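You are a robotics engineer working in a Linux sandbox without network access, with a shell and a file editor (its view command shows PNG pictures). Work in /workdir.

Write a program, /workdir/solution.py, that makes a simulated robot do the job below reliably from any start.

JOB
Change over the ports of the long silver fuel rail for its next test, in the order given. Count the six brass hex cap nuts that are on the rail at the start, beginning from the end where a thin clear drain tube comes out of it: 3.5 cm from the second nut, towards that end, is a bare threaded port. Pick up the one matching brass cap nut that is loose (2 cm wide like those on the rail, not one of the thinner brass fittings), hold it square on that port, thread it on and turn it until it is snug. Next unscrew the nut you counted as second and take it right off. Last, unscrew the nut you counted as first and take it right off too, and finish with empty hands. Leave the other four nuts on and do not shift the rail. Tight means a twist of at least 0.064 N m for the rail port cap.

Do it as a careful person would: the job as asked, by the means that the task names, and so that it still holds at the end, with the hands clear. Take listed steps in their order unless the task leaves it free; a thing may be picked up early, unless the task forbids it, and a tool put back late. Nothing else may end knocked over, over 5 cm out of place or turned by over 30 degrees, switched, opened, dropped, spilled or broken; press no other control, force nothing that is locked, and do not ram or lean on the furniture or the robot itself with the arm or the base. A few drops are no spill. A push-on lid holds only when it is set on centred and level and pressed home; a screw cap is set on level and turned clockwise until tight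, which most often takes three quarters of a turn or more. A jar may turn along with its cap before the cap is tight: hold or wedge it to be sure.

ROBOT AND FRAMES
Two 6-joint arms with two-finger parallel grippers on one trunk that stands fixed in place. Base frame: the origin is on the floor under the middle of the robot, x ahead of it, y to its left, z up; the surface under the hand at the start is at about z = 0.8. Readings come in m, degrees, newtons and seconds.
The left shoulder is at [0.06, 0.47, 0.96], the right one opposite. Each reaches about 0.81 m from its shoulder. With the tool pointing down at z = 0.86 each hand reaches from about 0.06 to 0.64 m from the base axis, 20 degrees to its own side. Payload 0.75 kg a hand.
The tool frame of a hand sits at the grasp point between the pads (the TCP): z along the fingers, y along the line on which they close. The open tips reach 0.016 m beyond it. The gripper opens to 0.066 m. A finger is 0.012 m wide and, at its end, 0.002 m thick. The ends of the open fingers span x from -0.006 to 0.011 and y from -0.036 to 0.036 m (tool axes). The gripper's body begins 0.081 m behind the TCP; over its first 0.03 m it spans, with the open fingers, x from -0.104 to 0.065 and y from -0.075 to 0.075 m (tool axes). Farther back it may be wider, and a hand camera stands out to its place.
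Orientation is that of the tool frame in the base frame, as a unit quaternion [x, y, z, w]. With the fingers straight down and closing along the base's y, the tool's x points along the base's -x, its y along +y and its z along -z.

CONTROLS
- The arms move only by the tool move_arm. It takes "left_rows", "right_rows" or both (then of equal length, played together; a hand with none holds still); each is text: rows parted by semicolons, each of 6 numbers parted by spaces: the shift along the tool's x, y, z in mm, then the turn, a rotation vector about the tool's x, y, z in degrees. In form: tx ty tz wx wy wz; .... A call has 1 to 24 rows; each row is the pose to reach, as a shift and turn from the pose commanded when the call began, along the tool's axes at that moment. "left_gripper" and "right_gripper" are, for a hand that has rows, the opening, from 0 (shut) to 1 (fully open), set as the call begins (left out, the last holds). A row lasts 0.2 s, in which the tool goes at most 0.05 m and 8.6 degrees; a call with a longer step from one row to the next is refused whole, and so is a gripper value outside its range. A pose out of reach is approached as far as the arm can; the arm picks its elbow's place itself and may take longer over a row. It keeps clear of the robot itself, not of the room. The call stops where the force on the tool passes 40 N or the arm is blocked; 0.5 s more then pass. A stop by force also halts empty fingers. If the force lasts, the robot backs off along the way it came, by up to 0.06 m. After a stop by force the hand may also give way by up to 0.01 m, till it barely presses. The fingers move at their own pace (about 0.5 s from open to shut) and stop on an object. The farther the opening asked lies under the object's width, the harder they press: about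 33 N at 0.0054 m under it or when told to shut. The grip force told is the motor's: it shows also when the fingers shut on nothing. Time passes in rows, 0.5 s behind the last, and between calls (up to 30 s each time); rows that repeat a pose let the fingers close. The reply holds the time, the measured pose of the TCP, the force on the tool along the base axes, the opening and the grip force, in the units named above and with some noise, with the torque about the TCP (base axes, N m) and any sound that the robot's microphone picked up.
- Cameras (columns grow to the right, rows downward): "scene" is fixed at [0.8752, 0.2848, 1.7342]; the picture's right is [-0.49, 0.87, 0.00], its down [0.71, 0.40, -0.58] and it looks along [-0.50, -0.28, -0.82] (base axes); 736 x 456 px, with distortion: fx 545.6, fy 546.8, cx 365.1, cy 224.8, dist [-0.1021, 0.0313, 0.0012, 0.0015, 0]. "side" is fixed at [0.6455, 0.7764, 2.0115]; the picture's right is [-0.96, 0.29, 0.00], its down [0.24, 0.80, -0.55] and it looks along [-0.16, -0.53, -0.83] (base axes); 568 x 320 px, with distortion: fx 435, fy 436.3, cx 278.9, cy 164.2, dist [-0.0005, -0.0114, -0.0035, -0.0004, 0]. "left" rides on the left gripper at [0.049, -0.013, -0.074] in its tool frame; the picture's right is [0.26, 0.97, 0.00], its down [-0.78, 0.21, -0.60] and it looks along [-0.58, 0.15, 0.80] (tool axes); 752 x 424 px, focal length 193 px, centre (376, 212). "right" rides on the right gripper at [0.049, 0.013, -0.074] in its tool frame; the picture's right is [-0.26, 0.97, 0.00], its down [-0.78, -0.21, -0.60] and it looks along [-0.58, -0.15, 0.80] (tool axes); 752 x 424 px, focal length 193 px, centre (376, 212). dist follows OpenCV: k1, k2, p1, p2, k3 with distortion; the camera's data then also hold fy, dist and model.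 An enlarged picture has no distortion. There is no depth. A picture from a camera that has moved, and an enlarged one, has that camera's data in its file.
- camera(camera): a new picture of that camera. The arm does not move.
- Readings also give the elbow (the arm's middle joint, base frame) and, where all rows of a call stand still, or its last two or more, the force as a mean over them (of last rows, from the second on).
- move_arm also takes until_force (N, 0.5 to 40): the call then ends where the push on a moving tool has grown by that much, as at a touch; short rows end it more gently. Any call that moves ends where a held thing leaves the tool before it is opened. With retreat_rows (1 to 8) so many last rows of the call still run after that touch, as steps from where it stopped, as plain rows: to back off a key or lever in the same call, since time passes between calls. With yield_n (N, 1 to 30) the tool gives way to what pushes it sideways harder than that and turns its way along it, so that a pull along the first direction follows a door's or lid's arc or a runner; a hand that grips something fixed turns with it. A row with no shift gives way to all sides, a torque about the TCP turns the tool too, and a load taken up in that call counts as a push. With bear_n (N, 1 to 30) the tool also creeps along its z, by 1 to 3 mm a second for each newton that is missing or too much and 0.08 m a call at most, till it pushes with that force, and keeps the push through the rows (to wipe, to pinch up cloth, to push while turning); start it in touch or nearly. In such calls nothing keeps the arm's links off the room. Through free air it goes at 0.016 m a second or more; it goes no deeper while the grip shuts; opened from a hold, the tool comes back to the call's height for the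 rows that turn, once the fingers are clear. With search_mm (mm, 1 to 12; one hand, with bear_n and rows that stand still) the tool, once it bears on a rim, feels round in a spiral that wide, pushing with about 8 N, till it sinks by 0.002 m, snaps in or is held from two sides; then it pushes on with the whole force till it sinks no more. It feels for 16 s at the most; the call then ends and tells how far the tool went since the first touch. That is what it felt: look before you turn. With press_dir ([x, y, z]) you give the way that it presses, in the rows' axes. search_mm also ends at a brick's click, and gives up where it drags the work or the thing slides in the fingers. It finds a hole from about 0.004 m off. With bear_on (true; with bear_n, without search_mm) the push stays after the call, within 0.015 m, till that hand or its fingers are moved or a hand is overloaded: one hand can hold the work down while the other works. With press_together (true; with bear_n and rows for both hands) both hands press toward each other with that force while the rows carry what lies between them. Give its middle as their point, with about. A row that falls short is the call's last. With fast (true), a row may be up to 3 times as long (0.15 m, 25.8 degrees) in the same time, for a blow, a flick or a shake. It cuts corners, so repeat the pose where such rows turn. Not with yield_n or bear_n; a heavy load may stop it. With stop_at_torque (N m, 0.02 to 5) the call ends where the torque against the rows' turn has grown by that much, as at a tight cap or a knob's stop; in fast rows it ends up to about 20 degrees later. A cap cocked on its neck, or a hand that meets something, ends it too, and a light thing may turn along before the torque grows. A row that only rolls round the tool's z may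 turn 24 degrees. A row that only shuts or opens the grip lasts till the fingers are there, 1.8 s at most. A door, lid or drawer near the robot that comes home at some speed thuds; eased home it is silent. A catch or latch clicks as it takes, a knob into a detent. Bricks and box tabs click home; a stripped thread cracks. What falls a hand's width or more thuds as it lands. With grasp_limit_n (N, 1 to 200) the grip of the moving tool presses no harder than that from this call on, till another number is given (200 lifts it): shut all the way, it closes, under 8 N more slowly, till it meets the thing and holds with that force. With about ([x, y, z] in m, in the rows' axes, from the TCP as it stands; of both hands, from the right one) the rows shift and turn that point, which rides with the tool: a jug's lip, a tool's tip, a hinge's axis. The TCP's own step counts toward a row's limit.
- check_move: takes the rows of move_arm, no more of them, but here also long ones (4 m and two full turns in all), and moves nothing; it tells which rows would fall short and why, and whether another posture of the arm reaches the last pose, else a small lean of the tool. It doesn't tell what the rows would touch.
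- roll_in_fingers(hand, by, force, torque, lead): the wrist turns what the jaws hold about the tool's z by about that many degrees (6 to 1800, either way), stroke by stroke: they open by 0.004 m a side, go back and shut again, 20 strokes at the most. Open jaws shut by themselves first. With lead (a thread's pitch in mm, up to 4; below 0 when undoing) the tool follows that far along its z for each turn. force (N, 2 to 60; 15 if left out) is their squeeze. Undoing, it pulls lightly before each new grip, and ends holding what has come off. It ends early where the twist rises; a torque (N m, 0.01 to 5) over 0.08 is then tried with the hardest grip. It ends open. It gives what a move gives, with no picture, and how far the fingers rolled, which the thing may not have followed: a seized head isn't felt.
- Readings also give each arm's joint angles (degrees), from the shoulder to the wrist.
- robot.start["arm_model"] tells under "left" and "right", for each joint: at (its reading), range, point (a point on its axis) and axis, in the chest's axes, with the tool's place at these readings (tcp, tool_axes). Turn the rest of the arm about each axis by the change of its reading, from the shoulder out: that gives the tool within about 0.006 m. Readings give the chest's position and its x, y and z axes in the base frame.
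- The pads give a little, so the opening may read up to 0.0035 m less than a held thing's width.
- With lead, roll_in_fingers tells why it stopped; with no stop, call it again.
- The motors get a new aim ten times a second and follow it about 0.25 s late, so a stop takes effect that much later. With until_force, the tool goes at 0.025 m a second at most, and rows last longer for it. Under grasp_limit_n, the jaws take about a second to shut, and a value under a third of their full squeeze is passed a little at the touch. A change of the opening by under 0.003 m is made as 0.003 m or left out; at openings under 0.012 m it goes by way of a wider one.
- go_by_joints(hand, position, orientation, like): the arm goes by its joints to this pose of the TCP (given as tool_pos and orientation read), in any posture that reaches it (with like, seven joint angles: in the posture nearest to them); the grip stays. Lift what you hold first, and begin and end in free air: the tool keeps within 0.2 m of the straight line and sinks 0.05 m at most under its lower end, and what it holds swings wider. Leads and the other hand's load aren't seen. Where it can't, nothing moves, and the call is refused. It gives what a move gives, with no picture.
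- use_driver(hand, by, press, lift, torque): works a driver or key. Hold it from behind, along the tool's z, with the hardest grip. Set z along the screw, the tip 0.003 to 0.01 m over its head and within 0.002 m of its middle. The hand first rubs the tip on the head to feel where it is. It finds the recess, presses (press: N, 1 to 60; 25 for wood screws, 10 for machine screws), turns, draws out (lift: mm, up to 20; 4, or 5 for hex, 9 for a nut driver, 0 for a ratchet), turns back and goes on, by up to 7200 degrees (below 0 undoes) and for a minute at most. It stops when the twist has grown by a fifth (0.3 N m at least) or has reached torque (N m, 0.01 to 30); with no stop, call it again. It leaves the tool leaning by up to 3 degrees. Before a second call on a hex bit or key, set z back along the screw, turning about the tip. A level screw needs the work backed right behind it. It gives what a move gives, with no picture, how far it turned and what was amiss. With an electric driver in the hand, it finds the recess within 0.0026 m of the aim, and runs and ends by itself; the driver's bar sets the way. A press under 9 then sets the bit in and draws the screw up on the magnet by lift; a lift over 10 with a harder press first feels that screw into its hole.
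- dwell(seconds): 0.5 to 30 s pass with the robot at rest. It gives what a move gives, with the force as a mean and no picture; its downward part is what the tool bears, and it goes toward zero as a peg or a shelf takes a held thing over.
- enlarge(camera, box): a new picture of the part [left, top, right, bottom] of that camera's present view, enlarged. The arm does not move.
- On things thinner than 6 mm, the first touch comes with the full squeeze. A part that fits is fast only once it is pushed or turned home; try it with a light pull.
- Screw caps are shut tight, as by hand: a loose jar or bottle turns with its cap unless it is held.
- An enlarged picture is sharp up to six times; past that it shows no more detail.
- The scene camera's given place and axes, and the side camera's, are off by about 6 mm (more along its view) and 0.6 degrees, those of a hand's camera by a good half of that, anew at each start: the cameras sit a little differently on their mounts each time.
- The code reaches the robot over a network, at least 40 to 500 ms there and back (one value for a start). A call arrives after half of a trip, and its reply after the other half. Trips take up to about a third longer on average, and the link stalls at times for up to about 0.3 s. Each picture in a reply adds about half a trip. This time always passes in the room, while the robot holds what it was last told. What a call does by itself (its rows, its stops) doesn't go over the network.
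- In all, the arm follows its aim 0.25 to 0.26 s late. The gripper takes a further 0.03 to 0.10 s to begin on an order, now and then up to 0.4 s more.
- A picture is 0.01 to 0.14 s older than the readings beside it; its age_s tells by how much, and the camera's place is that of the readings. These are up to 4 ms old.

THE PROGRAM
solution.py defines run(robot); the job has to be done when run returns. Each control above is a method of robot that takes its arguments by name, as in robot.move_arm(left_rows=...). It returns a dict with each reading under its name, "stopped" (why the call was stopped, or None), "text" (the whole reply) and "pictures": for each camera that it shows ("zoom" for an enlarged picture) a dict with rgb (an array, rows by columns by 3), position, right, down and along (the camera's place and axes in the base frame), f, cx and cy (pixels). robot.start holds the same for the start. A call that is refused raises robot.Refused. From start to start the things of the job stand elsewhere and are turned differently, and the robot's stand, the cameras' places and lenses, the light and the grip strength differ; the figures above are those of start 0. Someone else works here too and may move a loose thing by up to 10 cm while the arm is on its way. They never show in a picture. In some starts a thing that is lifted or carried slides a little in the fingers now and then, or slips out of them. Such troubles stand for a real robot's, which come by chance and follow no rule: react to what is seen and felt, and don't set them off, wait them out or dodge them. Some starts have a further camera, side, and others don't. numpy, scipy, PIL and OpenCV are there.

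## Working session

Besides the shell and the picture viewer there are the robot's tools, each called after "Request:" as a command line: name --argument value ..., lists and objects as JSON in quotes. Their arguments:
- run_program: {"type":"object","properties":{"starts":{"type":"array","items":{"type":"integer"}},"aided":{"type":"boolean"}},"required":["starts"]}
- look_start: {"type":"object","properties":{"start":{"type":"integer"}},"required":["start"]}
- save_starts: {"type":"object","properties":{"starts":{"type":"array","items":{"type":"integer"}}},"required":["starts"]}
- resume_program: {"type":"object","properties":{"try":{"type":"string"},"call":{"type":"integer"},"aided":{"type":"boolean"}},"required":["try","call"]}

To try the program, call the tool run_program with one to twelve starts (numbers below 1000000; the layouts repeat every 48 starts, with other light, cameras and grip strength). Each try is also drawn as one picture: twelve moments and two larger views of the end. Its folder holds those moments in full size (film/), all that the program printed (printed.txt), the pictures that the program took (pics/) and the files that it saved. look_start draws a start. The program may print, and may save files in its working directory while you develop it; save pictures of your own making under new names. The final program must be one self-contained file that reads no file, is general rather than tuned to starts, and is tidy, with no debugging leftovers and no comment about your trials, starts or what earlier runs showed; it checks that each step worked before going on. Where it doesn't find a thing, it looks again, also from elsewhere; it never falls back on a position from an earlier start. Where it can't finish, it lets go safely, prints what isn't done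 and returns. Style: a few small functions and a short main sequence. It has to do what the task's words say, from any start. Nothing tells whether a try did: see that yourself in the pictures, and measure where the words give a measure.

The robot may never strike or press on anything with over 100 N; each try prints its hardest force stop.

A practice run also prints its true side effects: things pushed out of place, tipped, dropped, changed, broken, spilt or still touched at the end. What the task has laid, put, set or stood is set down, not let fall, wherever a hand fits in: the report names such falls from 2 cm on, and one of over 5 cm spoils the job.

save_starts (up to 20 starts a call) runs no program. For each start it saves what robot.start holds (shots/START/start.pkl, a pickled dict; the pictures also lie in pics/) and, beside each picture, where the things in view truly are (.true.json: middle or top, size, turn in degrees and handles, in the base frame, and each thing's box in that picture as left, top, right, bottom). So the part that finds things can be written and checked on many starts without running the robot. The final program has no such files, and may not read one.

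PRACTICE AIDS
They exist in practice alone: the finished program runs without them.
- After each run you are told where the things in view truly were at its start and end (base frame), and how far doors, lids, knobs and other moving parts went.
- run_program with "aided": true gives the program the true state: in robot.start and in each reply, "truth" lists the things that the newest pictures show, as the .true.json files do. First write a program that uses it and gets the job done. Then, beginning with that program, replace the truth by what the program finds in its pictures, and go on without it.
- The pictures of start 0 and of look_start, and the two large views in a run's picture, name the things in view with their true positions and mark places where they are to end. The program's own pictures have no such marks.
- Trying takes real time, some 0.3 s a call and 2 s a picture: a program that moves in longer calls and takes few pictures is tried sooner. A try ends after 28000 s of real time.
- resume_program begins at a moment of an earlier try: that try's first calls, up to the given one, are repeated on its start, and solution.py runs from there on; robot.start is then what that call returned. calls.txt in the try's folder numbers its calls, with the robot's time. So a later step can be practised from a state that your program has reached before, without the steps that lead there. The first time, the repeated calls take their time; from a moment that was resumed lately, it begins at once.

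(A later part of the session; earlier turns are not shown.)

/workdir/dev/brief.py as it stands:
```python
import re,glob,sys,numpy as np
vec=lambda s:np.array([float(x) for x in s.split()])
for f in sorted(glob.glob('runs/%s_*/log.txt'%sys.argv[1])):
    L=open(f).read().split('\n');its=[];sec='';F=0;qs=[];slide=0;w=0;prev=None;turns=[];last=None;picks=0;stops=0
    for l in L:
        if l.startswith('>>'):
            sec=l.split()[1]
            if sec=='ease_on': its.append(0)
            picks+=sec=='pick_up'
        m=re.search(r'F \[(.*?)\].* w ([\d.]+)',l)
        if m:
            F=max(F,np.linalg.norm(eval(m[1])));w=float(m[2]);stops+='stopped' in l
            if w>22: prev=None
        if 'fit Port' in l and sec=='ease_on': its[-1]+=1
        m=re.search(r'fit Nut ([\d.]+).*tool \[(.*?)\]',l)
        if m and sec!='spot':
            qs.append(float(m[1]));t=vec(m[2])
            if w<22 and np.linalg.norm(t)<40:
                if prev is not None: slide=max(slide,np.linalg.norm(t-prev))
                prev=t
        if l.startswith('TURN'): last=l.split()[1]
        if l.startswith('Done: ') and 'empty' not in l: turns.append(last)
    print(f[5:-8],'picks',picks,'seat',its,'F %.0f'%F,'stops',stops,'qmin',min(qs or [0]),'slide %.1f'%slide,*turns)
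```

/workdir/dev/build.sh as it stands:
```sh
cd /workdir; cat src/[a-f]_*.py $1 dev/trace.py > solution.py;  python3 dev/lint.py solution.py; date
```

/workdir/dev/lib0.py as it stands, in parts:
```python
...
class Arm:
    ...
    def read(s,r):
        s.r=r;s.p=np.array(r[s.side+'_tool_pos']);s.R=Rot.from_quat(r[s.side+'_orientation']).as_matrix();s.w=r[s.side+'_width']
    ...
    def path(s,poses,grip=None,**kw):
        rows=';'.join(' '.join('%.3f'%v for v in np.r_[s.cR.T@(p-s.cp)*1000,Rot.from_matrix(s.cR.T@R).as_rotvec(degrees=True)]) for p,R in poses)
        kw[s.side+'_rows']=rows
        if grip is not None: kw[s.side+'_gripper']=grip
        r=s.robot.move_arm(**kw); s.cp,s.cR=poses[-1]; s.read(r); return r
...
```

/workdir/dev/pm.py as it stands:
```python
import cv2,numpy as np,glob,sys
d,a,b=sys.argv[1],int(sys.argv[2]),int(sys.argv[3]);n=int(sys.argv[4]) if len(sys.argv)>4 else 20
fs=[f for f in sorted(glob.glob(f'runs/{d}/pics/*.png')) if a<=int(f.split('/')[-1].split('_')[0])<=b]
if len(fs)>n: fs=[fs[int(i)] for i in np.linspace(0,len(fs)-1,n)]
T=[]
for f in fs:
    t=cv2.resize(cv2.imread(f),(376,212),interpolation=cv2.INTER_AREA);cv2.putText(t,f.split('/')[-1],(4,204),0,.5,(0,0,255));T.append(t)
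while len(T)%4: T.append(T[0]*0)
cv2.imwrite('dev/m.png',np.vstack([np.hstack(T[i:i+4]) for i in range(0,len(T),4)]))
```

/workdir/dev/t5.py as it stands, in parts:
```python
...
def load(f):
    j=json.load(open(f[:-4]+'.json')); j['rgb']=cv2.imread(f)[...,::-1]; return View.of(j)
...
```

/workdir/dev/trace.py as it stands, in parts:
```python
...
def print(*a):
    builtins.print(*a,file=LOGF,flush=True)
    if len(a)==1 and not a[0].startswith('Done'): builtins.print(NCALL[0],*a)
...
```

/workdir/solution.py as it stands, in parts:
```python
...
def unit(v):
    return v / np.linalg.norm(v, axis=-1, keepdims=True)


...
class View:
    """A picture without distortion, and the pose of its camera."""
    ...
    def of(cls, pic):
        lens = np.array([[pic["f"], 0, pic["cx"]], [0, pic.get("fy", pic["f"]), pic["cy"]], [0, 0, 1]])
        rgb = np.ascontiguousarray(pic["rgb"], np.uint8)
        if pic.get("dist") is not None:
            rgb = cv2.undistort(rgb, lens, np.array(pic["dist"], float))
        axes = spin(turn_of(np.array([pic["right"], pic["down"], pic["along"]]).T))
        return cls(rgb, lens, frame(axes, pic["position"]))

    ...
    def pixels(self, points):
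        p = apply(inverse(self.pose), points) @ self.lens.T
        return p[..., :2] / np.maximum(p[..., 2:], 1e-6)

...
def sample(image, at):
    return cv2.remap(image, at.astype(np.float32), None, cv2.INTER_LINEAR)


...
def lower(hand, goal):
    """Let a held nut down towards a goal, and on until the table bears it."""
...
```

Request:
run_program --starts '[36,37,38,39,40,41,42,43,44,177]'

```text
start 36: the program ran to its end; ended at 547 s after 416 calls; force stops 0; side effects: none; picture: runs/045_start36/film.png
truly, at the start (base frame, m): fuel rail assembly middle [0.46, -0.018, 0.844], turned 2.0 degrees; rail port cap middle [0.3, -0.15, 0.811], turned -90.0 degrees; holder drain tube middle [0.484, -0.05, 0.845]; rail port cap middle [0.548, -0.132, 0.879], turned 2.0 degrees; rail port cap middle [0.549, -0.169, 0.879], turned 2.0 degrees; rail port cap middle [0.533, 0.197, 0.879], turned 2.0 degrees; rail port cap middle [0.541, 0.016, 0.879], turned 2.0 degrees; rail port cap middle [0.553, -0.245, 0.879], turned 2.0 degrees; rail port cap middle [0.555, -0.282, 0.879], turned 2.0 degrees
truly, at the end (base frame, m): fuel rail assembly middle [0.46, -0.018, 0.844], turned 2.0 degrees; rail port cap middle [0.555, -0.282, 0.879], turned 2.0 degrees; rail port cap middle [0.553, -0.245, 0.879], turned 2.0 degrees; socket latch button middle [0.6, -0.665, 0.883], slid to -0.0 (shut 0.0, open 0.004); rail port cap middle [0.549, -0.169, 0.879], turned 2.0 degrees; rail port cap middle [0.358, 0.141, 0.811], turned 4.0 degrees; crocodile clip middle [0.676, 0.387, 0.804], turned -90.0 degrees; rail port cap middle [0.548, -0.132, 0.879], turned 2.0 degrees; A15 big round plug middle [0.694, 0.364, 0.809], turned 5.0 degrees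; wiring loom middle [0.7, 0.606, 0.818], turned -90.0 degrees; two-clip lead middle [0.654, 0.277, 0.802]; two-clip lead middle [0.661, 0.275, 0.803]; A14 big round plug middle [0.72, 0.361, 0.809], turned -1.0 degrees; test key middle [0.608, -0.789, 0.863], slid to -0.0 (shut 0.0, open 0.002)
truly, parts that move: clip jaw lever turns from 0 (shut) to 26 (open) degrees: -0 at the start, -0 to -0 on the way, -0 at the end; clip jaw lever turns from 0 (shut) to 26 (open) degrees: -0 at the start, -0 to -0 on the way, -0 at the end; socket latch button slides from 0 (shut) to 4 (open) mm: -0 at the start, -0 to -0 on the way, -0 at the end; test key slides from 0 (shut) to 2 (open) mm: -0 at the start, -0 to -0 on the way, -0 at the end
The loose cap nut is not where it seemed to be; looking again.
The cap nut came tight after 734 degrees.
Done: cap the bare port tightly.
Done: take off the second nut.
Done: take off the first nut.
Done: empty the hands.

start 37: the program ran to its end; ended at 561 s after 426 calls; force stops 1, the hardest at 40 N; side effects: none; picture: runs/045_start37/film.png
truly, at the start (base frame, m): fuel rail assembly middle [0.464, -0.01, 0.844], turned -2.0 degrees; rail port cap middle [0.3, -0.05, 0.811], turned -90.0 degrees; holder drain tube middle [0.486, -0.043, 0.845]; rail port cap middle [0.544, -0.13, 0.879], turned -2.0 degrees; rail port cap middle [0.551, 0.2, 0.879], turned -2.0 degrees; rail port cap middle [0.543, -0.166, 0.879], turned -2.0 degrees; rail port cap middle [0.541, -0.243, 0.879], turned -2.0 degrees; rail port cap middle [0.547, 0.018, 0.879], turned -2.0 degrees; rail port cap middle [0.54, -0.28, 0.879], turned -2.0 degrees
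truly, at the end (base frame, m): fuel rail assembly middle [0.464, -0.01, 0.844], turned -2.0 degrees; rail port cap middle [0.477, 0.426, 0.811], turned 58.0 degrees; socket latch button middle [0.6, -0.565, 0.883], slid to -0.0 (shut 0.0, open 0.004); rail port cap middle [0.54, -0.28, 0.879], turned -2.0 degrees; rail port cap middle [0.541, -0.243, 0.879], turned -2.0 degrees; crocodile clip middle [0.635, 0.477, 0.804], turned -90.0 degrees; test key middle [0.608, -0.689, 0.863], slid to -0.0 (shut 0.0, open 0.002); two-clip lead middle [0.655, 0.377, 0.802]; rail port cap middle [0.543, -0.166, 0.879], turned -2.0 degrees; rail port cap middle [0.357, 0.139, 0.811], turned 3.0 degrees; two-clip lead middle [0.661, 0.375, 0.803]; crocodile clip middle [0.676, 0.487, 0.804], turned -90.0 degrees; A15 big round plug middle [0.694, 0.464, 0.809], turned 5.0 degrees; power key middle [0.608, -0.744, 0.863], slid to -0.0 (shut 0.0, open 0.002); rail port cap middle [0.544, -0.13, 0.879], turned -2.0 degrees; A15 unit injector lead middle [0.695, 0.371, 0.804]
truly, parts that move: clip jaw lever turns from 0 (shut) to 26 (open) degrees: -0 at the start, -0 to -0 on the way, -0 at the end; clip jaw lever turns from 0 (shut) to 26 (open) degrees: -0 at the start, -0 to -0 on the way, -0 at the end; socket latch button slides from 0 (shut) to 4 (open) mm: -0 at the start, -0 to -0 on the way, -0 at the end; test key slides from 0 (shut) to 2 (open) mm: -0 at the start, -0 to -0 on the way, -0 at the end; power key slides from 0 (shut) to 2 (open) mm: -0 at the start, -0 to -0 on the way, -0 at the end; ohm key slides from 0 (shut) to 2 (open) mm: -0 at the start, -0 to -0 on the way, -0 at the end; clip jaw lever turns from 0 (shut) to 26 (open) degrees: -0 at the start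, -0 to -0 on the way, -0 at the end
The cap nut came tight after 736 degrees.
Done: cap the bare port tightly.
Done: take off the second nut.
Done: take off the first nut.
Done: empty the hands.

start 38: the program ran to its end; ended at 656 s after 425 calls; force stops 0; side effects: none; picture: runs/045_start38/film.png
truly, at the start (base frame, m): fuel rail assembly middle [0.568, 0.069, 0.844], turned -179.0 degrees; rail port cap middle [0.483, 0.185, 0.879], turned -179.0 degrees; rail port cap middle [0.491, -0.145, 0.879], turned -179.0 degrees; rail port cap middle [0.482, 0.221, 0.879], turned -179.0 degrees; rail port cap middle [0.486, 0.037, 0.879], turned -179.0 degrees; rail drain tube middle [0.327, -0.254, 0.805]; rail port cap middle [0.48, 0.298, 0.879], turned -179.0 degrees; rail port cap middle [0.4, 0.0, 0.811], turned -90.0 degrees; holder drain tube middle [0.545, 0.101, 0.845]; rail port cap middle [0.479, 0.335, 0.879], turned -179.0 degrees
truly, at the end (base frame, m): fuel rail assembly middle [0.568, 0.069, 0.844], turned -179.0 degrees; rail port cap middle [0.479, 0.335, 0.879], turned -179.0 degrees; rail port cap middle [0.48, 0.298, 0.879], turned -179.0 degrees; rail drain tube middle [0.327, -0.254, 0.805]; rail port cap middle [0.482, 0.221, 0.879], turned -179.0 degrees; rail port cap middle [0.483, 0.185, 0.879], turned -179.0 degrees; rail port cap middle [0.565, -0.259, 0.811], turned -155.0 degrees; socket latch button middle [0.7, -0.515, 0.883], slid to -0.0 (shut 0.0, open 0.004); test key middle [0.708, -0.639, 0.863], slid to -0.0 (shut 0.0, open 0.002)
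truly, parts that move: socket latch button slides from 0 (shut) to 4 (open) mm: -0 at the start, -0 to -0 on the way, -0 at the end; test key slides from 0 (shut) to 2 (open) mm: -0 at the start, -0 to -0 on the way, -0 at the end
The cap nut came tight after 722 degrees.
Done: cap the bare port tightly.
Done: take off the second nut.
Done: take off the first nut.
Done: empty the hands.

start 39: the program ran to its end; ended at 544 s after 347 calls; force stops 0; side effects: none; picture: runs/045_start39/film.png
truly, at the start (base frame, m): fuel rail assembly middle [0.466, 0.126, 0.844], turned 178.0 degrees; rail port cap middle [0.38, -0.084, 0.879], turned 178.0 degrees; rail port cap middle [0.386, 0.246, 0.879], turned 178.0 degrees; rail port cap middle [0.386, 0.282, 0.879], turned 178.0 degrees; rail port cap middle [0.383, 0.097, 0.879], turned 178.0 degrees; rail drain tube middle [0.205, -0.182, 0.842]; rail port cap middle [0.3, 0.0, 0.811], turned -90.0 degrees; rail port cap middle [0.388, 0.359, 0.879], turned 178.0 degrees; holder drain tube middle [0.444, 0.159, 0.845]; rail port cap middle [0.388, 0.395, 0.879], turned 178.0 degrees
truly, at the end (base frame, m): fuel rail assembly middle [0.466, 0.126, 0.844], turned 178.0 degrees; rail port cap middle [0.388, 0.395, 0.879], turned 178.0 degrees; rail port cap middle [0.388, 0.359, 0.879], turned 178.0 degrees; rail port cap middle [0.386, 0.282, 0.879], turned 178.0 degrees; rail port cap middle [0.386, 0.246, 0.879], turned 178.0 degrees; socket latch button middle [0.6, -0.515, 0.883], slid to -0.0 (shut 0.0, open 0.004); rail port cap middle [0.536, 0.321, 0.811], turned -104.0 degrees; test key middle [0.608, -0.639, 0.863], slid to -0.0 (shut 0.0, open 0.002); crocodile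 clip middle [0.635, 0.527, 0.804], turned -90.0 degrees; rail drain tube middle [0.205, -0.182, 0.842]; clip jaw lever middle [0.635, 0.54, 0.804], turned to -0.0 degrees (shut 0.0, open 26.0); holder drain tube middle [0.444, 0.159, 0.845]; power key middle [0.608, -0.694, 0.863], slid to -0.0 (shut 0.0, open 0.002); rail port cap middle [0.443, -0.173, 0.811], turned 65.0 degrees; two-clip lead middle [0.655, 0.427, 0.802]; two-clip lead middle [0.661, 0.425, 0.803]
truly, parts that move: clip jaw lever turns from 0 (shut) to 26 (open) degrees: -0 at the start, -0 to -0 on the way, -0 at the end; clip jaw lever turns from 0 (shut) to 26 (open) degrees: -0 at the start, -0 to -0 on the way, -0 at the end; socket latch button slides from 0 (shut) to 4 (open) mm: -0 at the start, -0 to -0 on the way, -0 at the end; test key slides from 0 (shut) to 2 (open) mm: -0 at the start, -0 to -0 on the way, -0 at the end; power key slides from 0 (shut) to 2 (open) mm: -0 at the start, -0 to -0 on the way, -0 at the end; ohm key slides from 0 (shut) to 2 (open) mm: -0 at the start, -0 to -0 on the way, -0 at the end; clip jaw lever turns from 0 (shut) to 26 (open) degrees: -0 at the start, -0 to -0 on the way, -0 at the end
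The cap nut came tight after 781 degrees.
Done: cap the bare port tightly.
Done: take off the second nut.
Done: take off the first nut.
Done: empty the hands.

start 40: the program ran to its end; ended at 569 s after 346 calls; force stops 0; side effects: none; picture: runs/045_start40/film.png
truly, at the start (base frame, m): fuel rail assembly middle [0.514, 0.17, 0.844], turned 177.0 degrees; rail port cap middle [0.437, 0.292, 0.879], turned 177.0 degrees; rail port cap middle [0.438, 0.328, 0.879], turned 177.0 degrees; rail port cap middle [0.423, -0.038, 0.879], turned 177.0 degrees; rail port cap middle [0.43, 0.143, 0.879], turned 177.0 degrees; rail port cap middle [0.441, 0.405, 0.879], turned 177.0 degrees; holder drain tube middle [0.493, 0.204, 0.845]; rail drain tube middle [0.246, -0.13, 0.838]; rail port cap middle [0.443, 0.441, 0.879], turned 177.0 degrees; rail port cap middle [0.35, 0.05, 0.811], turned -90.0 degrees; two-clip lead housing middle [0.701, 0.366, 0.808], turned -179.0 degrees; small centring ring middle [0.734, 0.171, 0.807], turned -90.0 degrees; A15 lead housing middle [0.738, 0.372, 0.808], turned -180.0 degrees; two-clip lead middle [0.705, 0.477, 0.802]; two-clip lead middle [0.711, 0.475, 0.803]
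truly, at the end (base frame, m): fuel rail assembly middle [0.514, 0.17, 0.844], turned 177.0 degrees; rail port cap middle [0.443, 0.441, 0.879], turned 177.0 degrees; rail port cap middle [0.441, 0.405, 0.879], turned 177.0 degrees; rail port cap middle [0.438, 0.328, 0.879], turned 177.0 degrees; rail port cap middle [0.437, 0.292, 0.879], turned 177.0 degrees; socket latch button middle [0.65, -0.465, 0.883], slid to -0.0 (shut 0.0, open 0.004); rail port cap middle [0.565, 0.334, 0.811], turned -104.0 degrees; holder drain tube middle [0.493, 0.204, 0.845]; test key middle [0.658, -0.589, 0.863], slid to -0.0 (shut 0.0, open 0.002); rail port cap middle [0.429, 0.109, 0.879], turned -90.0 degrees; rail drain tube middle [0.246, -0.13, 0.837]; crocodile clip middle [0.685, 0.577, 0.804], turned -90.0 degrees; clip jaw lever middle [0.685, 0.59, 0.804], turned to -0.0 degrees (shut 0.0, open 26.0); two-clip lead middle [0.705, 0.477, 0.802]; two-clip lead middle [0.711, 0.475, 0.803]; two-clip lead housing middle [0.701, 0.366, 0.808], turned -179.0 degrees
truly, parts that move: clip jaw lever turns from 0 (shut) to 26 (open) degrees: -0 at the start, -0 to -0 on the way, -0 at the end; socket latch button slides from 0 (shut) to 4 (open) mm: -0 at the start, -0 to -0 on the way, -0 at the end; test key slides from 0 (shut) to 2 (open) mm: -0 at the start, -0 to -0 on the way, -0 at the end; ohm key slides from 0 (shut) to 2 (open) mm: -0 at the start, -0 to -0 on the way, -0 at the end
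The cap nut came tight after 719 degrees.
Done: cap the bare port tightly.
Done: take off the second nut.
Done: take off the first nut.
Done: empty the hands.

start 41: the program ran to its end; ended at 573 s after 432 calls; force stops 0; side effects: none; picture: runs/045_start41/film.png
truly, at the start (base frame, m): fuel rail assembly middle [0.461, 0.0, 0.844], turned 0.0 degrees; rail port cap middle [0.541, 0.213, 0.879], turned 0.0 degrees; rail port cap middle [0.3, -0.05, 0.811], turned -90.0 degrees; holder drain tube middle [0.484, -0.033, 0.845]; rail port cap middle [0.545, -0.117, 0.879], turned 0.0 degrees; rail port cap middle [0.545, -0.154, 0.879], turned 0.0 degrees; rail port cap middle [0.546, -0.231, 0.879], turned 0.0 degrees; rail port cap middle [0.543, 0.031, 0.879], turned 0.0 degrees; rail port cap middle [0.546, -0.267, 0.879], turned 0.0 degrees; two-clip lead housing middle [0.651, 0.266, 0.808], turned -179.0 degrees; A15 lead housing middle [0.688, 0.272, 0.808], turned -180.0 degrees; two-clip lead middle [0.654, 0.377, 0.802]; two-clip lead middle [0.661, 0.375, 0.803]; rail drain tube middle [0.71, 0.323, 0.822]; small centring ring middle [0.684, 0.071, 0.807], turned -90.0 degrees; A14 lead housing middle [0.727, 0.275, 0.808], turned 172.0 degrees
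truly, at the end (base frame, m): fuel rail assembly middle [0.461, 0.0, 0.844], turned 0.0 degrees; socket latch button middle [0.6, -0.565, 0.883], slid to -0.0 (shut 0.0, open 0.004); rail port cap middle [0.546, -0.267, 0.879], turned 0.0 degrees; rail port cap middle [0.546, -0.231, 0.879], turned 0.0 degrees; crocodile clip middle [0.635, 0.477, 0.804], turned -90.0 degrees; clip jaw lever middle [0.635, 0.49, 0.804], turned to -0.0 degrees (shut 0.0, open 26.0); rail port cap middle [0.402, 0.171, 0.811], turned 18.0 degrees; rail port cap middle [0.332, 0.168, 0.811], turned 3.0 degrees; two-clip lead middle [0.654, 0.377, 0.802]; clip jaw lever middle [0.67, 0.496, 0.804], turned to -0.0 degrees (shut 0.0, open 26.0); two-clip lead middle [0.661, 0.375, 0.803]; crocodile clip middle [0.676, 0.487, 0.804], turned -90.0 degrees; rail port cap middle [0.545, -0.154, 0.879], turned 0.0 degrees; A15 big round plug middle [0.694, 0.464, 0.809], turned 5.0 degrees; A15 unit injector lead middle [0.695, 0.372, 0.804]; two-clip lead housing middle [0.651, 0.266, 0.808], turned -179.0 degrees
truly, parts that move: clip jaw lever turns from 0 (shut) to 26 (open) degrees: -0 at the start, -0 to -0 on the way, -0 at the end; clip jaw lever turns from 0 (shut) to 26 (open) degrees: -0 at the start, -0 to -0 on the way, -0 at the end; socket latch button slides from 0 (shut) to 4 (open) mm: -0 at the start, -0 to -0 on the way, -0 at the end; test key slides from 0 (shut) to 2 (open) mm: -0 at the start, -0 to -0 on the way, -0 at the end; clip jaw lever turns from 0 (shut) to 26 (open) degrees: -0 at the start, -0 to -0 on the way, -0 at the end; ohm key slides from 0 (shut) to 2 (open) mm: -0 at the start, -0 to -0 on the way, -0 at the end
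The cap nut came tight after 737 degrees.
Done: cap the bare port tightly.
Done: take off the second nut.
Done: take off the first nut.
Done: empty the hands.

start 42: the program ran to its end; ended at 528 s after 374 calls; force stops 0; side effects: none; picture: runs/045_start42/film.png
truly, at the start (base frame, m): fuel rail assembly middle [0.527, 0.082, 0.844], turned 179.0 degrees; rail port cap middle [0.445, -0.13, 0.879], turned 179.0 degrees; rail port cap middle [0.445, 0.2, 0.879], turned 179.0 degrees; rail port cap middle [0.445, 0.236, 0.879], turned 179.0 degrees; rail port cap middle [0.445, 0.052, 0.879], turned 179.0 degrees; rail drain tube middle [0.272, -0.221, 0.834]; rail port cap middle [0.444, 0.313, 0.879], turned 179.0 degrees; rail port cap middle [0.35, 0.0, 0.811], turned -90.0 degrees; holder drain tube middle [0.505, 0.115, 0.845]; rail port cap middle [0.444, 0.349, 0.879], turned 179.0 degrees
truly, at the end (base frame, m): fuel rail assembly middle [0.527, 0.082, 0.844], turned 179.0 degrees; rail port cap middle [0.444, 0.349, 0.879], turned 179.0 degrees; rail port cap middle [0.444, 0.313, 0.879], turned 179.0 degrees; rail port cap middle [0.445, 0.236, 0.879], turned 179.0 degrees; rail port cap middle [0.445, 0.2, 0.879], turned 179.0 degrees; rail drain tube middle [0.272, -0.221, 0.833]; socket latch button middle [0.65, -0.515, 0.883], slid to -0.0 (shut 0.0, open 0.004); rail port cap middle [0.537, -0.22, 0.811], turned -151.0 degrees; test key middle [0.658, -0.639, 0.863], slid to -0.0 (shut 0.0, open 0.002); rail port cap middle [0.584, 0.236, 0.811], turned -106.0 degrees; crocodile clip middle [0.685, 0.527, 0.804], turned -90.0 degrees; clip jaw lever middle [0.685, 0.54, 0.804], turned to -0.0 degrees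 (shut 0.0, open 26.0); power key middle [0.658, -0.694, 0.863], slid to -0.0 (shut 0.0, open 0.002); two-clip lead middle [0.705, 0.427, 0.802]; holder drain tube middle [0.505, 0.115, 0.845]; two-clip lead middle [0.711, 0.425, 0.803]
truly, parts that move: clip jaw lever turns from 0 (shut) to 26 (open) degrees: -0 at the start, -0 to -0 on the way, -0 at the end; clip jaw lever turns from 0 (shut) to 26 (open) degrees: -0 at the start, -0 to -0 on the way, -0 at the end; socket latch button slides from 0 (shut) to 4 (open) mm: -0 at the start, -0 to -0 on the way, -0 at the end; test key slides from 0 (shut) to 2 (open) mm: -0 at the start, -0 to -0 on the way, -0 at the end; clip jaw lever turns from 0 (shut) to 26 (open) degrees: -0 at the start, -0 to -0 on the way, -0 at the end; power key slides from 0 (shut) to 2 (open) mm: -0 at the start, -0 to -0 on the way, -0 at the end; ohm key slides from 0 (shut) to 2 (open) mm: -0 at the start, -0 to -0 on the way, -0 at the end
The cap nut came tight after 720 degrees.
Done: cap the bare port tightly.
Done: take off the second nut.
Done: take off the first nut.
Done: empty the hands.

start 43: the program ran to its end; ended at 527 s after 384 calls; force stops 0; side effects: none; picture: runs/045_start43/film.png
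truly, at the start (base frame, m): fuel rail assembly middle [0.59, 0.05, 0.844], turned 180.0 degrees; rail port cap middle [0.51, -0.163, 0.879], turned 180.0 degrees; rail port cap middle [0.506, 0.167, 0.879], turned 180.0 degrees; rail drain tube middle [0.343, -0.27, 0.811]; rail port cap middle [0.506, 0.204, 0.879], turned 180.0 degrees; rail port cap middle [0.508, 0.019, 0.879], turned 180.0 degrees; rail port cap middle [0.4, -0.05, 0.811], turned -90.0 degrees; rail port cap middle [0.505, 0.28, 0.879], turned 180.0 degrees; holder drain tube middle [0.567, 0.083, 0.845]; rail port cap middle [0.505, 0.317, 0.879], turned 180.0 degrees
truly, at the end (base frame, m): fuel rail assembly middle [0.59, 0.05, 0.844], turned 180.0 degrees; rail port cap middle [0.505, 0.317, 0.879], turned 180.0 degrees; rail port cap middle [0.505, 0.28, 0.879], turned 180.0 degrees; rail drain tube middle [0.343, -0.27, 0.811]; rail port cap middle [0.506, 0.204, 0.879], turned 180.0 degrees; rail port cap middle [0.506, 0.167, 0.879], turned 180.0 degrees; socket latch button middle [0.7, -0.565, 0.883], slid to -0.0 (shut 0.0, open 0.004); rail port cap middle [0.613, -0.251, 0.811], turned -160.0 degrees
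truly, parts that move: socket latch button slides from 0 (shut) to 4 (open) mm: -0 at the start, -0 to -0 on the way, -0 at the end; clip jaw lever turns from 0 (shut) to 26 (open) degrees: -0 at the start, -0 to -0 on the way, -0 at the end
The cap nut came tight after 735 degrees.
Done: cap the bare port tightly.
Done: take off the second nut.
Done: take off the first nut.
Done: empty the hands.

start 44: the program ran to its end; ended at 557 s after 339 calls; force stops 0; side effects: none; picture: runs/045_start44/film.png
truly, at the start (base frame, m): fuel rail assembly middle [0.49, 0.15, 0.844], turned -180.0 degrees; rail port cap middle [0.41, -0.063, 0.879], turned -180.0 degrees; rail port cap middle [0.408, 0.119, 0.879], turned -180.0 degrees; rail port cap middle [0.406, 0.267, 0.879], turned -180.0 degrees; rail drain tube middle [0.238, -0.159, 0.839]; rail port cap middle [0.406, 0.304, 0.879], turned -180.0 degrees; rail port cap middle [0.3, 0.05, 0.811], turned -90.0 degrees; holder drain tube middle [0.467, 0.183, 0.845]; rail port cap middle [0.405, 0.38, 0.879], turned -180.0 degrees; rail port cap middle [0.405, 0.417, 0.879], turned -180.0 degrees
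truly, at the end (base frame, m): fuel rail assembly middle [0.49, 0.15, 0.844], turned -180.0 degrees; rail port cap middle [0.405, 0.417, 0.879], turned -180.0 degrees; rail port cap middle [0.405, 0.38, 0.879], turned -180.0 degrees; rail port cap middle [0.406, 0.304, 0.879], turned -180.0 degrees; rail port cap middle [0.406, 0.267, 0.879], turned -180.0 degrees; socket latch button middle [0.6, -0.465, 0.883], slid to -0.0 (shut 0.0, open 0.004); test key middle [0.608, -0.589, 0.863], slid to -0.0 (shut 0.0, open 0.002); holder drain tube middle [0.467, 0.183, 0.845]; ohm key middle [0.657, -0.618, 0.863], slid to -0.0 (shut 0.0, open 0.002); crocodile clip middle [0.635, 0.577, 0.804], turned -90.0 degrees; rail drain tube middle [0.238, -0.159, 0.839]; two-clip lead middle [0.655, 0.477, 0.802]; clip jaw lever middle [0.635, 0.59, 0.804], turned to -0.0 degrees (shut 0.0, open 26.0); two-clip lead middle [0.661, 0.475, 0.803]; two-clip lead housing middle [0.651, 0.366, 0.808], turned -179.0 degrees; rail port cap middle [0.505, -0.17, 0.811], turned -140.0 degrees
truly, parts that move: clip jaw lever turns from 0 (shut) to 26 (open) degrees: -0 at the start, -0 to -0 on the way, -0 at the end; clip jaw lever turns from 0 (shut) to 26 (open) degrees: -0 at the start, -0 to -0 on the way, -0 at the end; socket latch button slides from 0 (shut) to 4 (open) mm: -0 at the start, -0 to -0 on the way, -0 at the end; test key slides from 0 (shut) to 2 (open) mm: -0 at the start, -0 to -0 on the way, -0 at the end; ohm key slides from 0 (shut) to 2 (open) mm: -0 at the start, -0 to -0 on the way, -0 at the end; clip jaw lever turns from 0 (shut) to 26 (open) degrees: -0 at the start, -0 to -0 on the way, -0 at the end; power key slides from 0 (shut) to 2 (open) mm: -0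 at the start, -0 to -0 on the way, -0 at the end
The cap nut came tight after 720 degrees.
Done: cap the bare port tightly.
Done: take off the second nut.
Done: take off the first nut.
Done: empty the hands.

start 177: the program ran to its end; ended at 457 s after 315 calls; force stops 0; side effects: none; picture: runs/045_start177/film.png
truly, at the start (base frame, m): fuel rail assembly middle [0.472, 0.096, 0.844], turned -179.0 degrees; rail port cap middle [0.394, -0.118, 0.879], turned -179.0 degrees; rail port cap middle [0.39, 0.064, 0.879], turned -179.0 degrees; rail port cap middle [0.387, 0.212, 0.879], turned -179.0 degrees; rail port cap middle [0.3, 0.0, 0.811], turned -90.0 degrees; rail port cap middle [0.386, 0.249, 0.879], turned -179.0 degrees; rail drain tube middle [0.224, -0.222, 0.84]; holder drain tube middle [0.449, 0.128, 0.845]; rail port cap middle [0.385, 0.326, 0.879], turned -179.0 degrees; rail port cap middle [0.384, 0.362, 0.879], turned -179.0 degrees; drilled centring ring middle [0.689, -0.095, 0.807], turned -90.0 degrees; large centring ring middle [0.683, 0.018, 0.807], turned -90.0 degrees
truly, at the end (base frame, m): fuel rail assembly middle [0.472, 0.096, 0.844], turned -179.0 degrees; rail port cap middle [0.384, 0.362, 0.879], turned -179.0 degrees; rail port cap middle [0.385, 0.326, 0.879], turned -179.0 degrees; rail port cap middle [0.386, 0.249, 0.879], turned -179.0 degrees; socket latch button middle [0.6, -0.515, 0.883], slid to -0.0 (shut 0.0, open 0.004); rail port cap middle [0.387, 0.212, 0.879], turned -179.0 degrees; rail drain tube middle [0.224, -0.222, 0.84]; test key middle [0.608, -0.639, 0.863], slid to -0.0 (shut 0.0, open 0.002); crocodile clip middle [0.635, 0.527, 0.804], turned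 -90.0 degrees; power key middle [0.608, -0.694, 0.863], slid to -0.0 (shut 0.0, open 0.002); two-clip lead middle [0.655, 0.427, 0.802]; two-clip lead middle [0.661, 0.425, 0.803]; rail port cap middle [0.505, -0.177, 0.811], turned -143.0 degrees; ohm key middle [0.657, -0.668, 0.863], slid to -0.0 (shut 0.0, open 0.002); holder drain tube middle [0.449, 0.128, 0.845]; two-clip lead housing middle [0.651, 0.316, 0.808], turned -179.0 degrees
truly, parts that move: clip jaw lever turns from 0 (shut) to 26 (open) degrees: -0 at the start, -0 to -0 on the way, -0 at the end; clip jaw lever turns from 0 (shut) to 26 (open) degrees: -0 at the start, -0 to -0 on the way, -0 at the end; socket latch button slides from 0 (shut) to 4 (open) mm: -0 at the start, -0 to -0 on the way, -0 at the end; test key slides from 0 (shut) to 2 (open) mm: -0 at the start, -0 to -0 on the way, -0 at the end; power key slides from 0 (shut) to 2 (open) mm: -0 at the start, -0 to -0 on the way, -0 at the end; ohm key slides from 0 (shut) to 2 (open) mm: -0 at the start, -0 to -0 on the way, -0 at the end
The cap nut came tight after 735 degrees.
Done: cap the bare port tightly.
Done: take off the second nut.
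Done: take off the first nut.
Done: empty the hands.
```

```bash
cd /workdir; md5sum solution.py; ls runs/045_start36 runs/045_start36/film; python3 -c "
import cv2,glob
for f in ['runs/045_start36/film.png']+sorted(glob.glob('runs/045_start36/film/*.*g'))[-3:]: print(f,cv2.imread(f).shape)"
```

```text
fccd124be829b692fc8b29472c057d91  solution.py
runs/045_start36:
calls.txt
film
film.png
pics
printed.txt
solution.py

runs/045_start36/film:
00_0s.png
01_15s.png
02_50s.png
03_76s.png
04_101s.png
05_143s.png
06_181s.png
07_252s.png
08_313s.png
09_390s.png
10_519s.png
11_547s.png
runs/045_start36/film.png (1000, 1280, 3)
runs/045_start36/film/09_390s.png (400, 640, 3)
runs/045_start36/film/10_519s.png (400, 640, 3)
runs/045_start36/film/11_547s.png (400, 640, 3)
```

```bash
cd /workdir; cat > dev/ends.py <<'E'
import cv2,numpy as np,json,glob,sys
sys.path.insert(0,'.')
from solution import View,unit,sample
first={36:(.533,.197),37:(.551,.2),38:(.491,-.145),39:(.38,-.084),40:(.423,-.038),41:(.541,.213),42:(.445,-.13),43:(.51,-.163),44:(.41,-.063),177:(.394,-.118)}
second={36:(.541,.016),37:(.547,.018),38:(.486,.037),39:(.383,.097),40:(.43,.143),41:(.543,.031),42:(.445,.052),43:(.508,.019),44:(.408,.119),177:(.39,.064)}
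def V(n):
    p=json.load(open(n[:-4]+'.json'));p['rgb']=cv2.imread(n);return View.of(p)
rows=[]
for s in first:
    fs=sorted(glob.glob(f'runs/045_start{s}/pics/*.png'),key=lambda f:int(f.split('/')[-1].split('_')[0]))
    v=V([f for f in fs if 'scene' in f][-1]);a,b=np.r_[first[s],.879],np.r_[second[s],.879];u=unit(b-a)
    p,q=v.pixels(a-.07*u),v.pixels(a+.52*u);d=q-p;n=np.array([-d[1],d[0]])*np.sign(d[0])
    x,y=np.meshgrid(np.linspace(0,1,800),np.linspace(-.08,.08,128))
    strip=sample(v.rgb,p+x[...,None]*d+y[...,None]*n);cv2.putText(strip,str(s),(4,20),0,.7,(0,0,255),2)
    end=cv2.imread(sorted(glob.glob(f'runs/045_start{s}/film/*.png'))[-1])
    rows.append(np.hstack([strip,cv2.resize(cv2.imread(fs[-1]),(227,128),interpolation=cv2.INTER_AREA),cv2.resize(end,(205,128),interpolation=cv2.INTER_AREA)]))
cv2.imwrite('dev/m.png',np.vstack(rows))
E
python3 dev/ends.py; grep -v -E "^[0-9]+ [0-9.]+ s [a-z_]+$" runs/045_start37/calls.txt | head
```

```text
(no output)
```

View /workdir/dev/m.png

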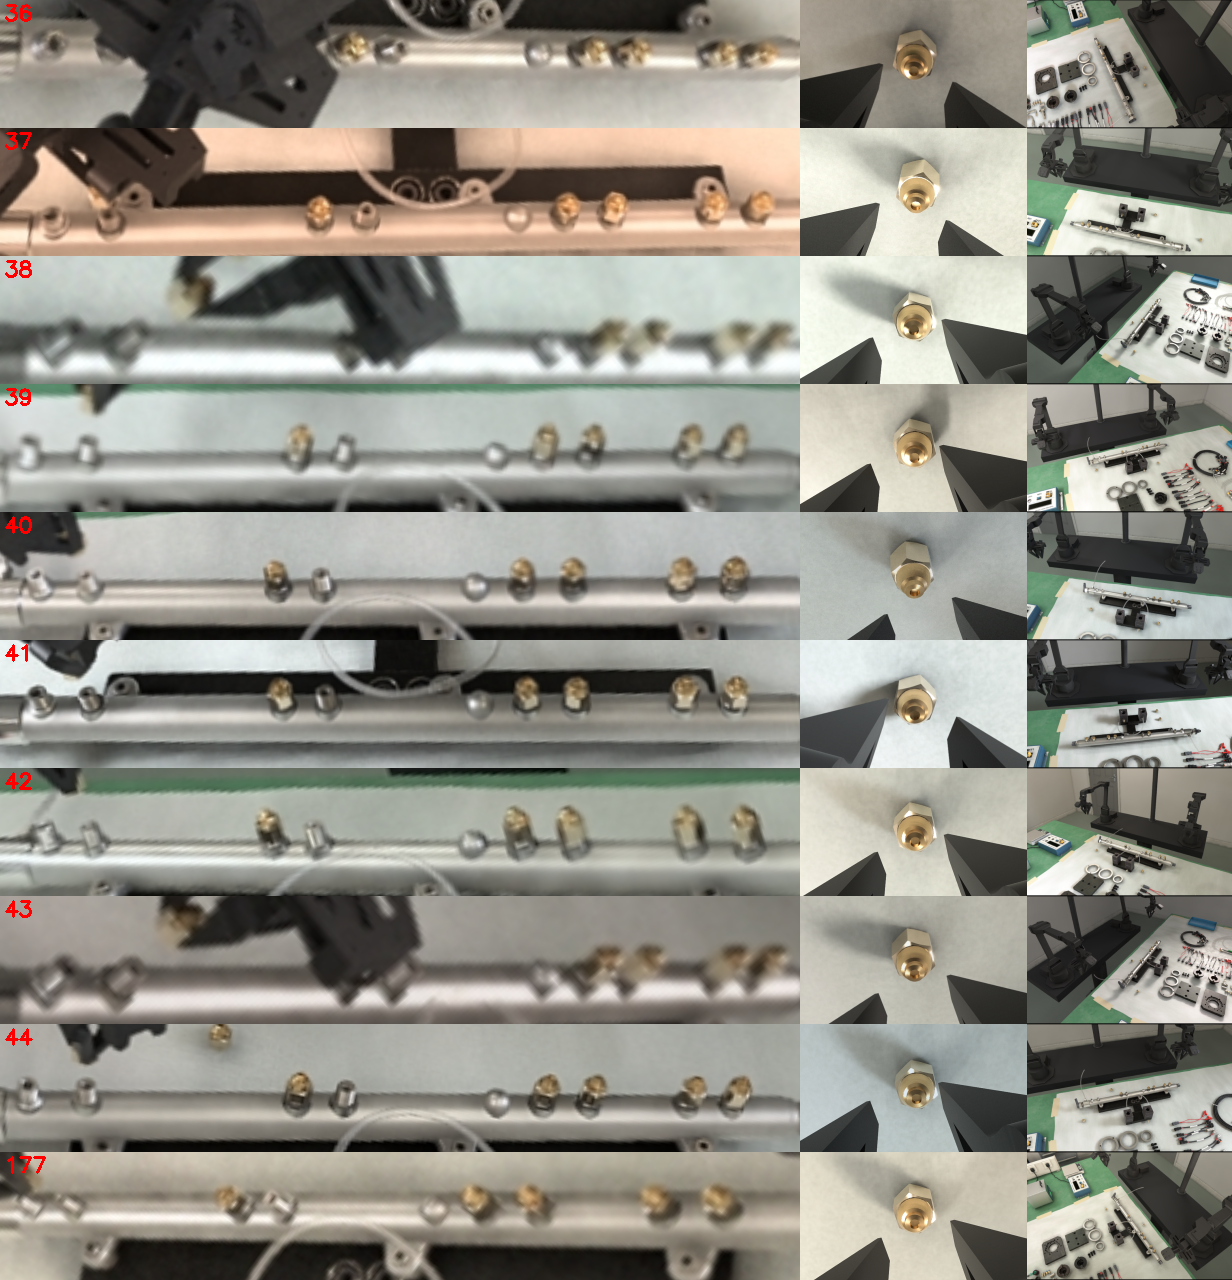

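```bash
cd /workdir; python3 - <<'E'
import cv2,glob,numpy as np
T=[]
for s,(x,y) in {36:(170,100),38:(270,110),43:(260,110)}.items():
    im=cv2.imread(sorted(glob.glob(f'runs/045_start{s}/film/*.png'))[-1])
    t=cv2.resize(im[y:y+260,x:x+200],None,fx=2.6,fy=2.6,interpolation=cv2.INTER_CUBIC);cv2.putText(t,str(s),(4,24),0,.8,(0,0,255),2);T.append(t)
B=[]
for s in (36,38,43):
    fs=sorted(glob.glob(f'runs/045_start{s}/pics/*.png'),key=lambda f:int(f.split('/')[-1].split('_')[0]))
    k=[i for i,f in enumerate(fs) if 'scene' in f][-2]
    B.append(cv2.resize(cv2.imread(fs[k-1]),(520,293)))
cv2.imwrite('dev/m.png',np.vstack([np.hstack(T),np.hstack(B)]))
E
head -3 runs/045_start37/calls.txt; grep -il "stop" runs/045_start37/*.txt
```

```text
1 1.8 s go_by_joints
2 2.6 s move_arm
3 2.7 s enlarge
```

View /workdir/dev/m.png

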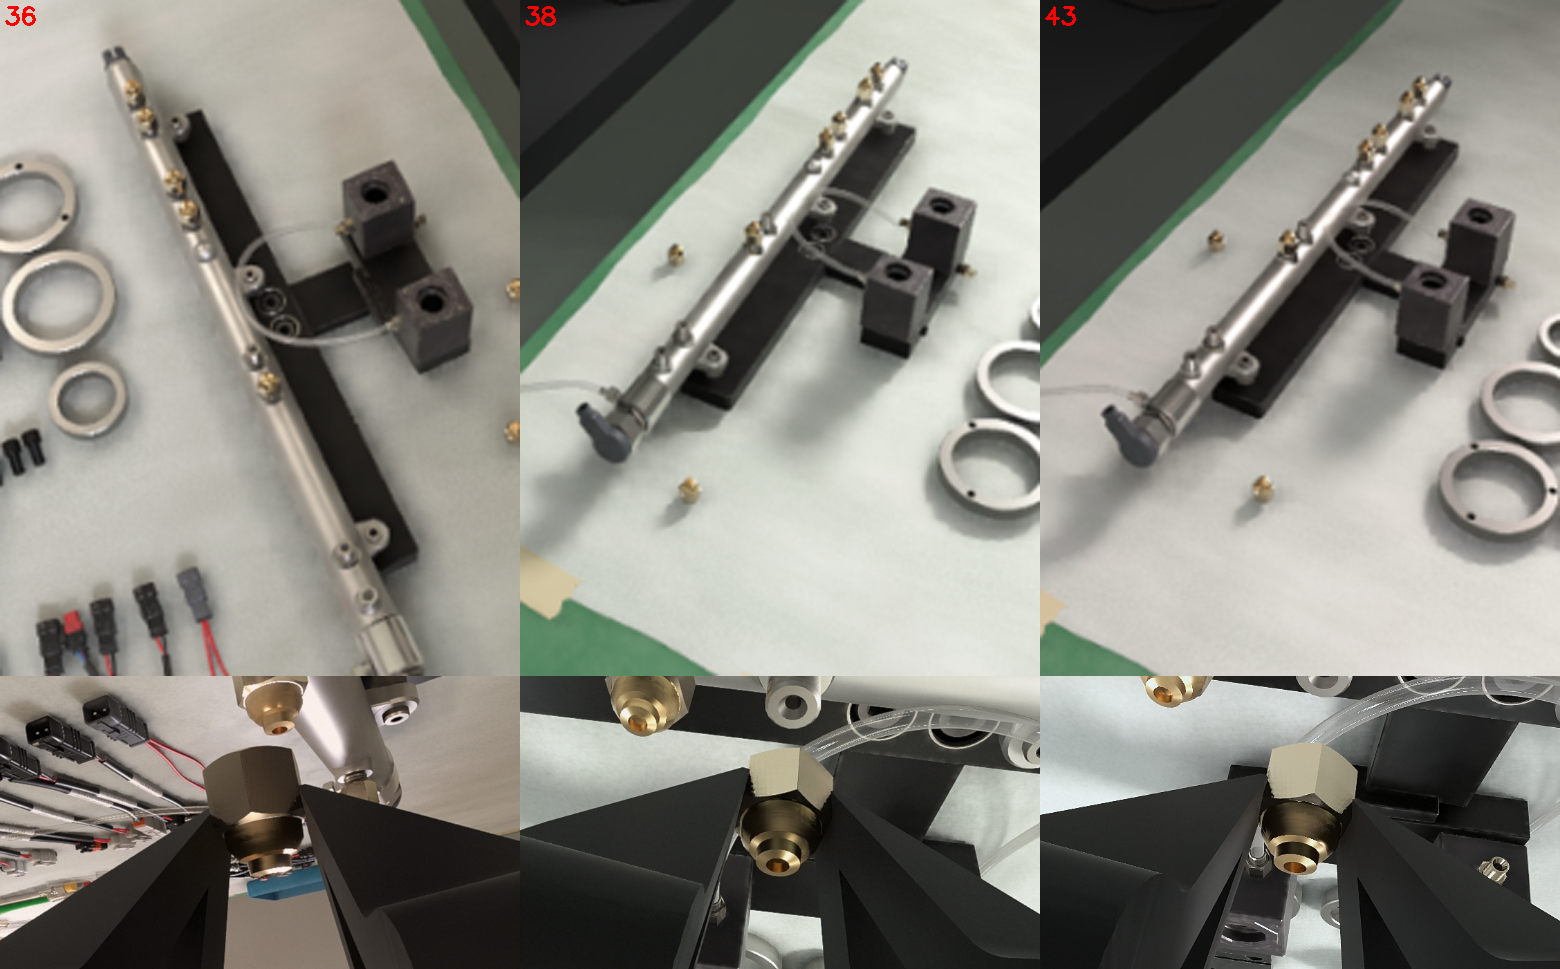

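```bash
cd /workdir; python3 dev/pm.py 045_start36 16 44 12; cp solution.py dev/final_045.py; bash dev/build.sh
```

```text
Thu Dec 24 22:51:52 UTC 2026
```

Request:
run_program --starts '[37]' --aided true

```text
start 37: the program ran to its end; ended at 607 s after 468 calls; force stops 1, the hardest at 40 N; side effects: none; picture: runs/046_start37/film.png
truly, at the start (base frame, m): fuel rail assembly middle [0.464, -0.01, 0.844], turned -2.0 degrees; rail port cap middle [0.3, -0.05, 0.811], turned -90.0 degrees; holder drain tube middle [0.486, -0.043, 0.845]; rail port cap middle [0.544, -0.13, 0.879], turned -2.0 degrees; rail port cap middle [0.551, 0.2, 0.879], turned -2.0 degrees; rail port cap middle [0.543, -0.166, 0.879], turned -2.0 degrees; rail port cap middle [0.541, -0.243, 0.879], turned -2.0 degrees; rail port cap middle [0.547, 0.018, 0.879], turned -2.0 degrees; rail port cap middle [0.54, -0.28, 0.879], turned -2.0 degrees
truly, at the end (base frame, m): fuel rail assembly middle [0.464, -0.01, 0.844], turned -2.0 degrees; rail port cap middle [0.491, 0.427, 0.811], turned 58.0 degrees; socket latch button middle [0.6, -0.565, 0.883], slid to -0.0 (shut 0.0, open 0.004); rail port cap middle [0.54, -0.28, 0.879], turned -2.0 degrees; rail port cap middle [0.541, -0.243, 0.879], turned -2.0 degrees; crocodile clip middle [0.635, 0.477, 0.804], turned -90.0 degrees; test key middle [0.608, -0.689, 0.863], slid to -0.0 (shut 0.0, open 0.002); rail port cap middle [0.37, 0.152, 0.811], turned 3.0 degrees; two-clip lead middle [0.655, 0.377, 0.802]; rail port cap middle [0.543, -0.166, 0.879], turned -2.0 degrees; two-clip lead middle [0.661, 0.375, 0.803]; crocodile clip middle [0.676, 0.487, 0.804], turned -90.0 degrees;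 A15 big round plug middle [0.694, 0.464, 0.809], turned 5.0 degrees; power key middle [0.608, -0.744, 0.863], slid to -0.0 (shut 0.0, open 0.002); rail port cap middle [0.544, -0.13, 0.879], turned -2.0 degrees; A15 unit injector lead middle [0.695, 0.371, 0.804]
truly, parts that move: clip jaw lever turns from 0 (shut) to 26 (open) degrees: -0 at the start, -0 to -0 on the way, -0 at the end; clip jaw lever turns from 0 (shut) to 26 (open) degrees: -0 at the start, -0 to -0 on the way, -0 at the end; socket latch button slides from 0 (shut) to 4 (open) mm: -0 at the start, -0 to -0 on the way, -0 at the end; test key slides from 0 (shut) to 2 (open) mm: -0 at the start, -0 to -0 on the way, -0 at the end; power key slides from 0 (shut) to 2 (open) mm: -0 at the start, -0 to -0 on the way, -0 at the end; ohm key slides from 0 (shut) to 2 (open) mm: -0 at the start, -0 to -0 on the way, -0 at the end; clip jaw lever turns from 0 (shut) to 26 (open) degrees: -0 at the start, -0 to -0 on the way, -0 at the end
207 The cap nut came tight after 720 degrees.
REAL 955 s
```

```bash
cd /workdir; cp dev/final_045.py solution.py; md5sum solution.py runs/045_start37/solution.py; python3 dev/brief.py 046; python3 - <<'E'
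import re,numpy as np
L=open('runs/046_start37/log.txt').read().split('\n');out=[];sec=''
for l in L:
    if l.startswith('>>'): sec=l.split()[1]
    m=re.search(r'F \[(.*?)\]',l)
    if m: out.append((np.linalg.norm(eval(m[1])),sec,l[:260]))
for o in sorted(out,reverse=True)[:5]: print('%.0f'%o[0],*o[1:])
for i,l in enumerate(L):
    if 'stop' in l.lower() or 'force' in l.lower(): print('\n'.join(x[:420] for x in L[i-5:i+4]));break
E
```

```text
fccd124be829b692fc8b29472c057d91  solution.py
fccd124be829b692fc8b29472c057d91  runs/045_start37/solution.py
046_start37 picks 1 seat [15] F 34 stops 1 qmin 0.61 slide 1.0 -720 771 823
34 line_up  150 l t176 [544.8  53.1 888.7] az -80 strain [ 0.6 -1.3 -2.7] F [-28.3, 19.1, 4.7] Tz 0.15 w 16.4 18.4  
33 line_up  128 l t146 [544.8  53.2 888.5] az -80 strain [-0.3 -1.3 -2.6] F [-26.4, 19.1, 3.1] Tz 0.12 w 16.4 18.4  
31 line_up  113 l t126 [544.5  53.4 891.8] az -80 strain [-0.4 -2.1 -2.4] F [-25.2, 18.0, 4.1] Tz 0.12 w 16.1 18.6  
31 line_up  345 r t425 [548.9   9.8 893.9] az 78 strain [ 0.8 -1.3  0.6] F [-26.3, -16.5, 2.1] Tz -0.21 w 16.1 25.3  
31 line_up  168 l t203 [544.4  53.8 889.1] az -81 strain [ 0.5 -1.2 -2.8] F [-24.9, 17.6, 3.7] Tz 0.18 w 16.4 18.7  
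 306   fit Nut 0.70 [561.    4.9 866.1] tilt [-1.1 -0.3] yaw -24.7 d [ 0.1 -0.1 -0.9] tool [13.5  1.7 19.6] ax [-55.    0.1]
 307 r t374 [551.5   1.3 890.1] az 17 strain [0.5 2.5 0.9] F [-10.3, -13.2, 1.5] Tz -0.03 w 25.2 0.0  
 308   fit Nut 0.70 [561.    4.4 866.9] tilt [-1.9 -0.1] yaw -25.1 d [ 0.  -0.5  0.8] tool [13.6  0.3 21.3] ax [-54.1   0.3]
 309 r t376 [551.5   2.1 889.6] az 17 strain [ 0.  -0.8  0.5] F [-13.0, -18.3, 2.1] Tz 0.29 w 16.1 25.3  
 310 r t378 [547.8   8.9 892.6] az 77 strain [ 0.2 -3.2  0.6] F [-21.7, -12.7, 2.1] Tz -0.13 w 16.1 25.3  
 311 r t380 [548.1   8.9 892.4] az 78 strain [-0.3 -0.   0.2] F [-0.3, -0.5, 2.0] Tz -0.29 w 16.1 25.3 stopped in row 1 (right hand): the force on the tool passed its limit at 40 N (the readings are from after the stop); the commanded pose is now the measured one ['stopped in row 1 (right hand): the force on the tool passed its limit at 40 N (the readings are from after the stop); the commanded pose is now the measur
 312   fit Nut 0.68 [550.   17.8 869.6] tilt [-0.7 -1.8] yaw -12.3 d [-0.8 -0.8 -0.2] tool [14.   0.1 20.2] ax [-54.5   0.1]
TURN 531 -11.6 0.0
>> Wrench.take_hold [1.0, 28.0]
```

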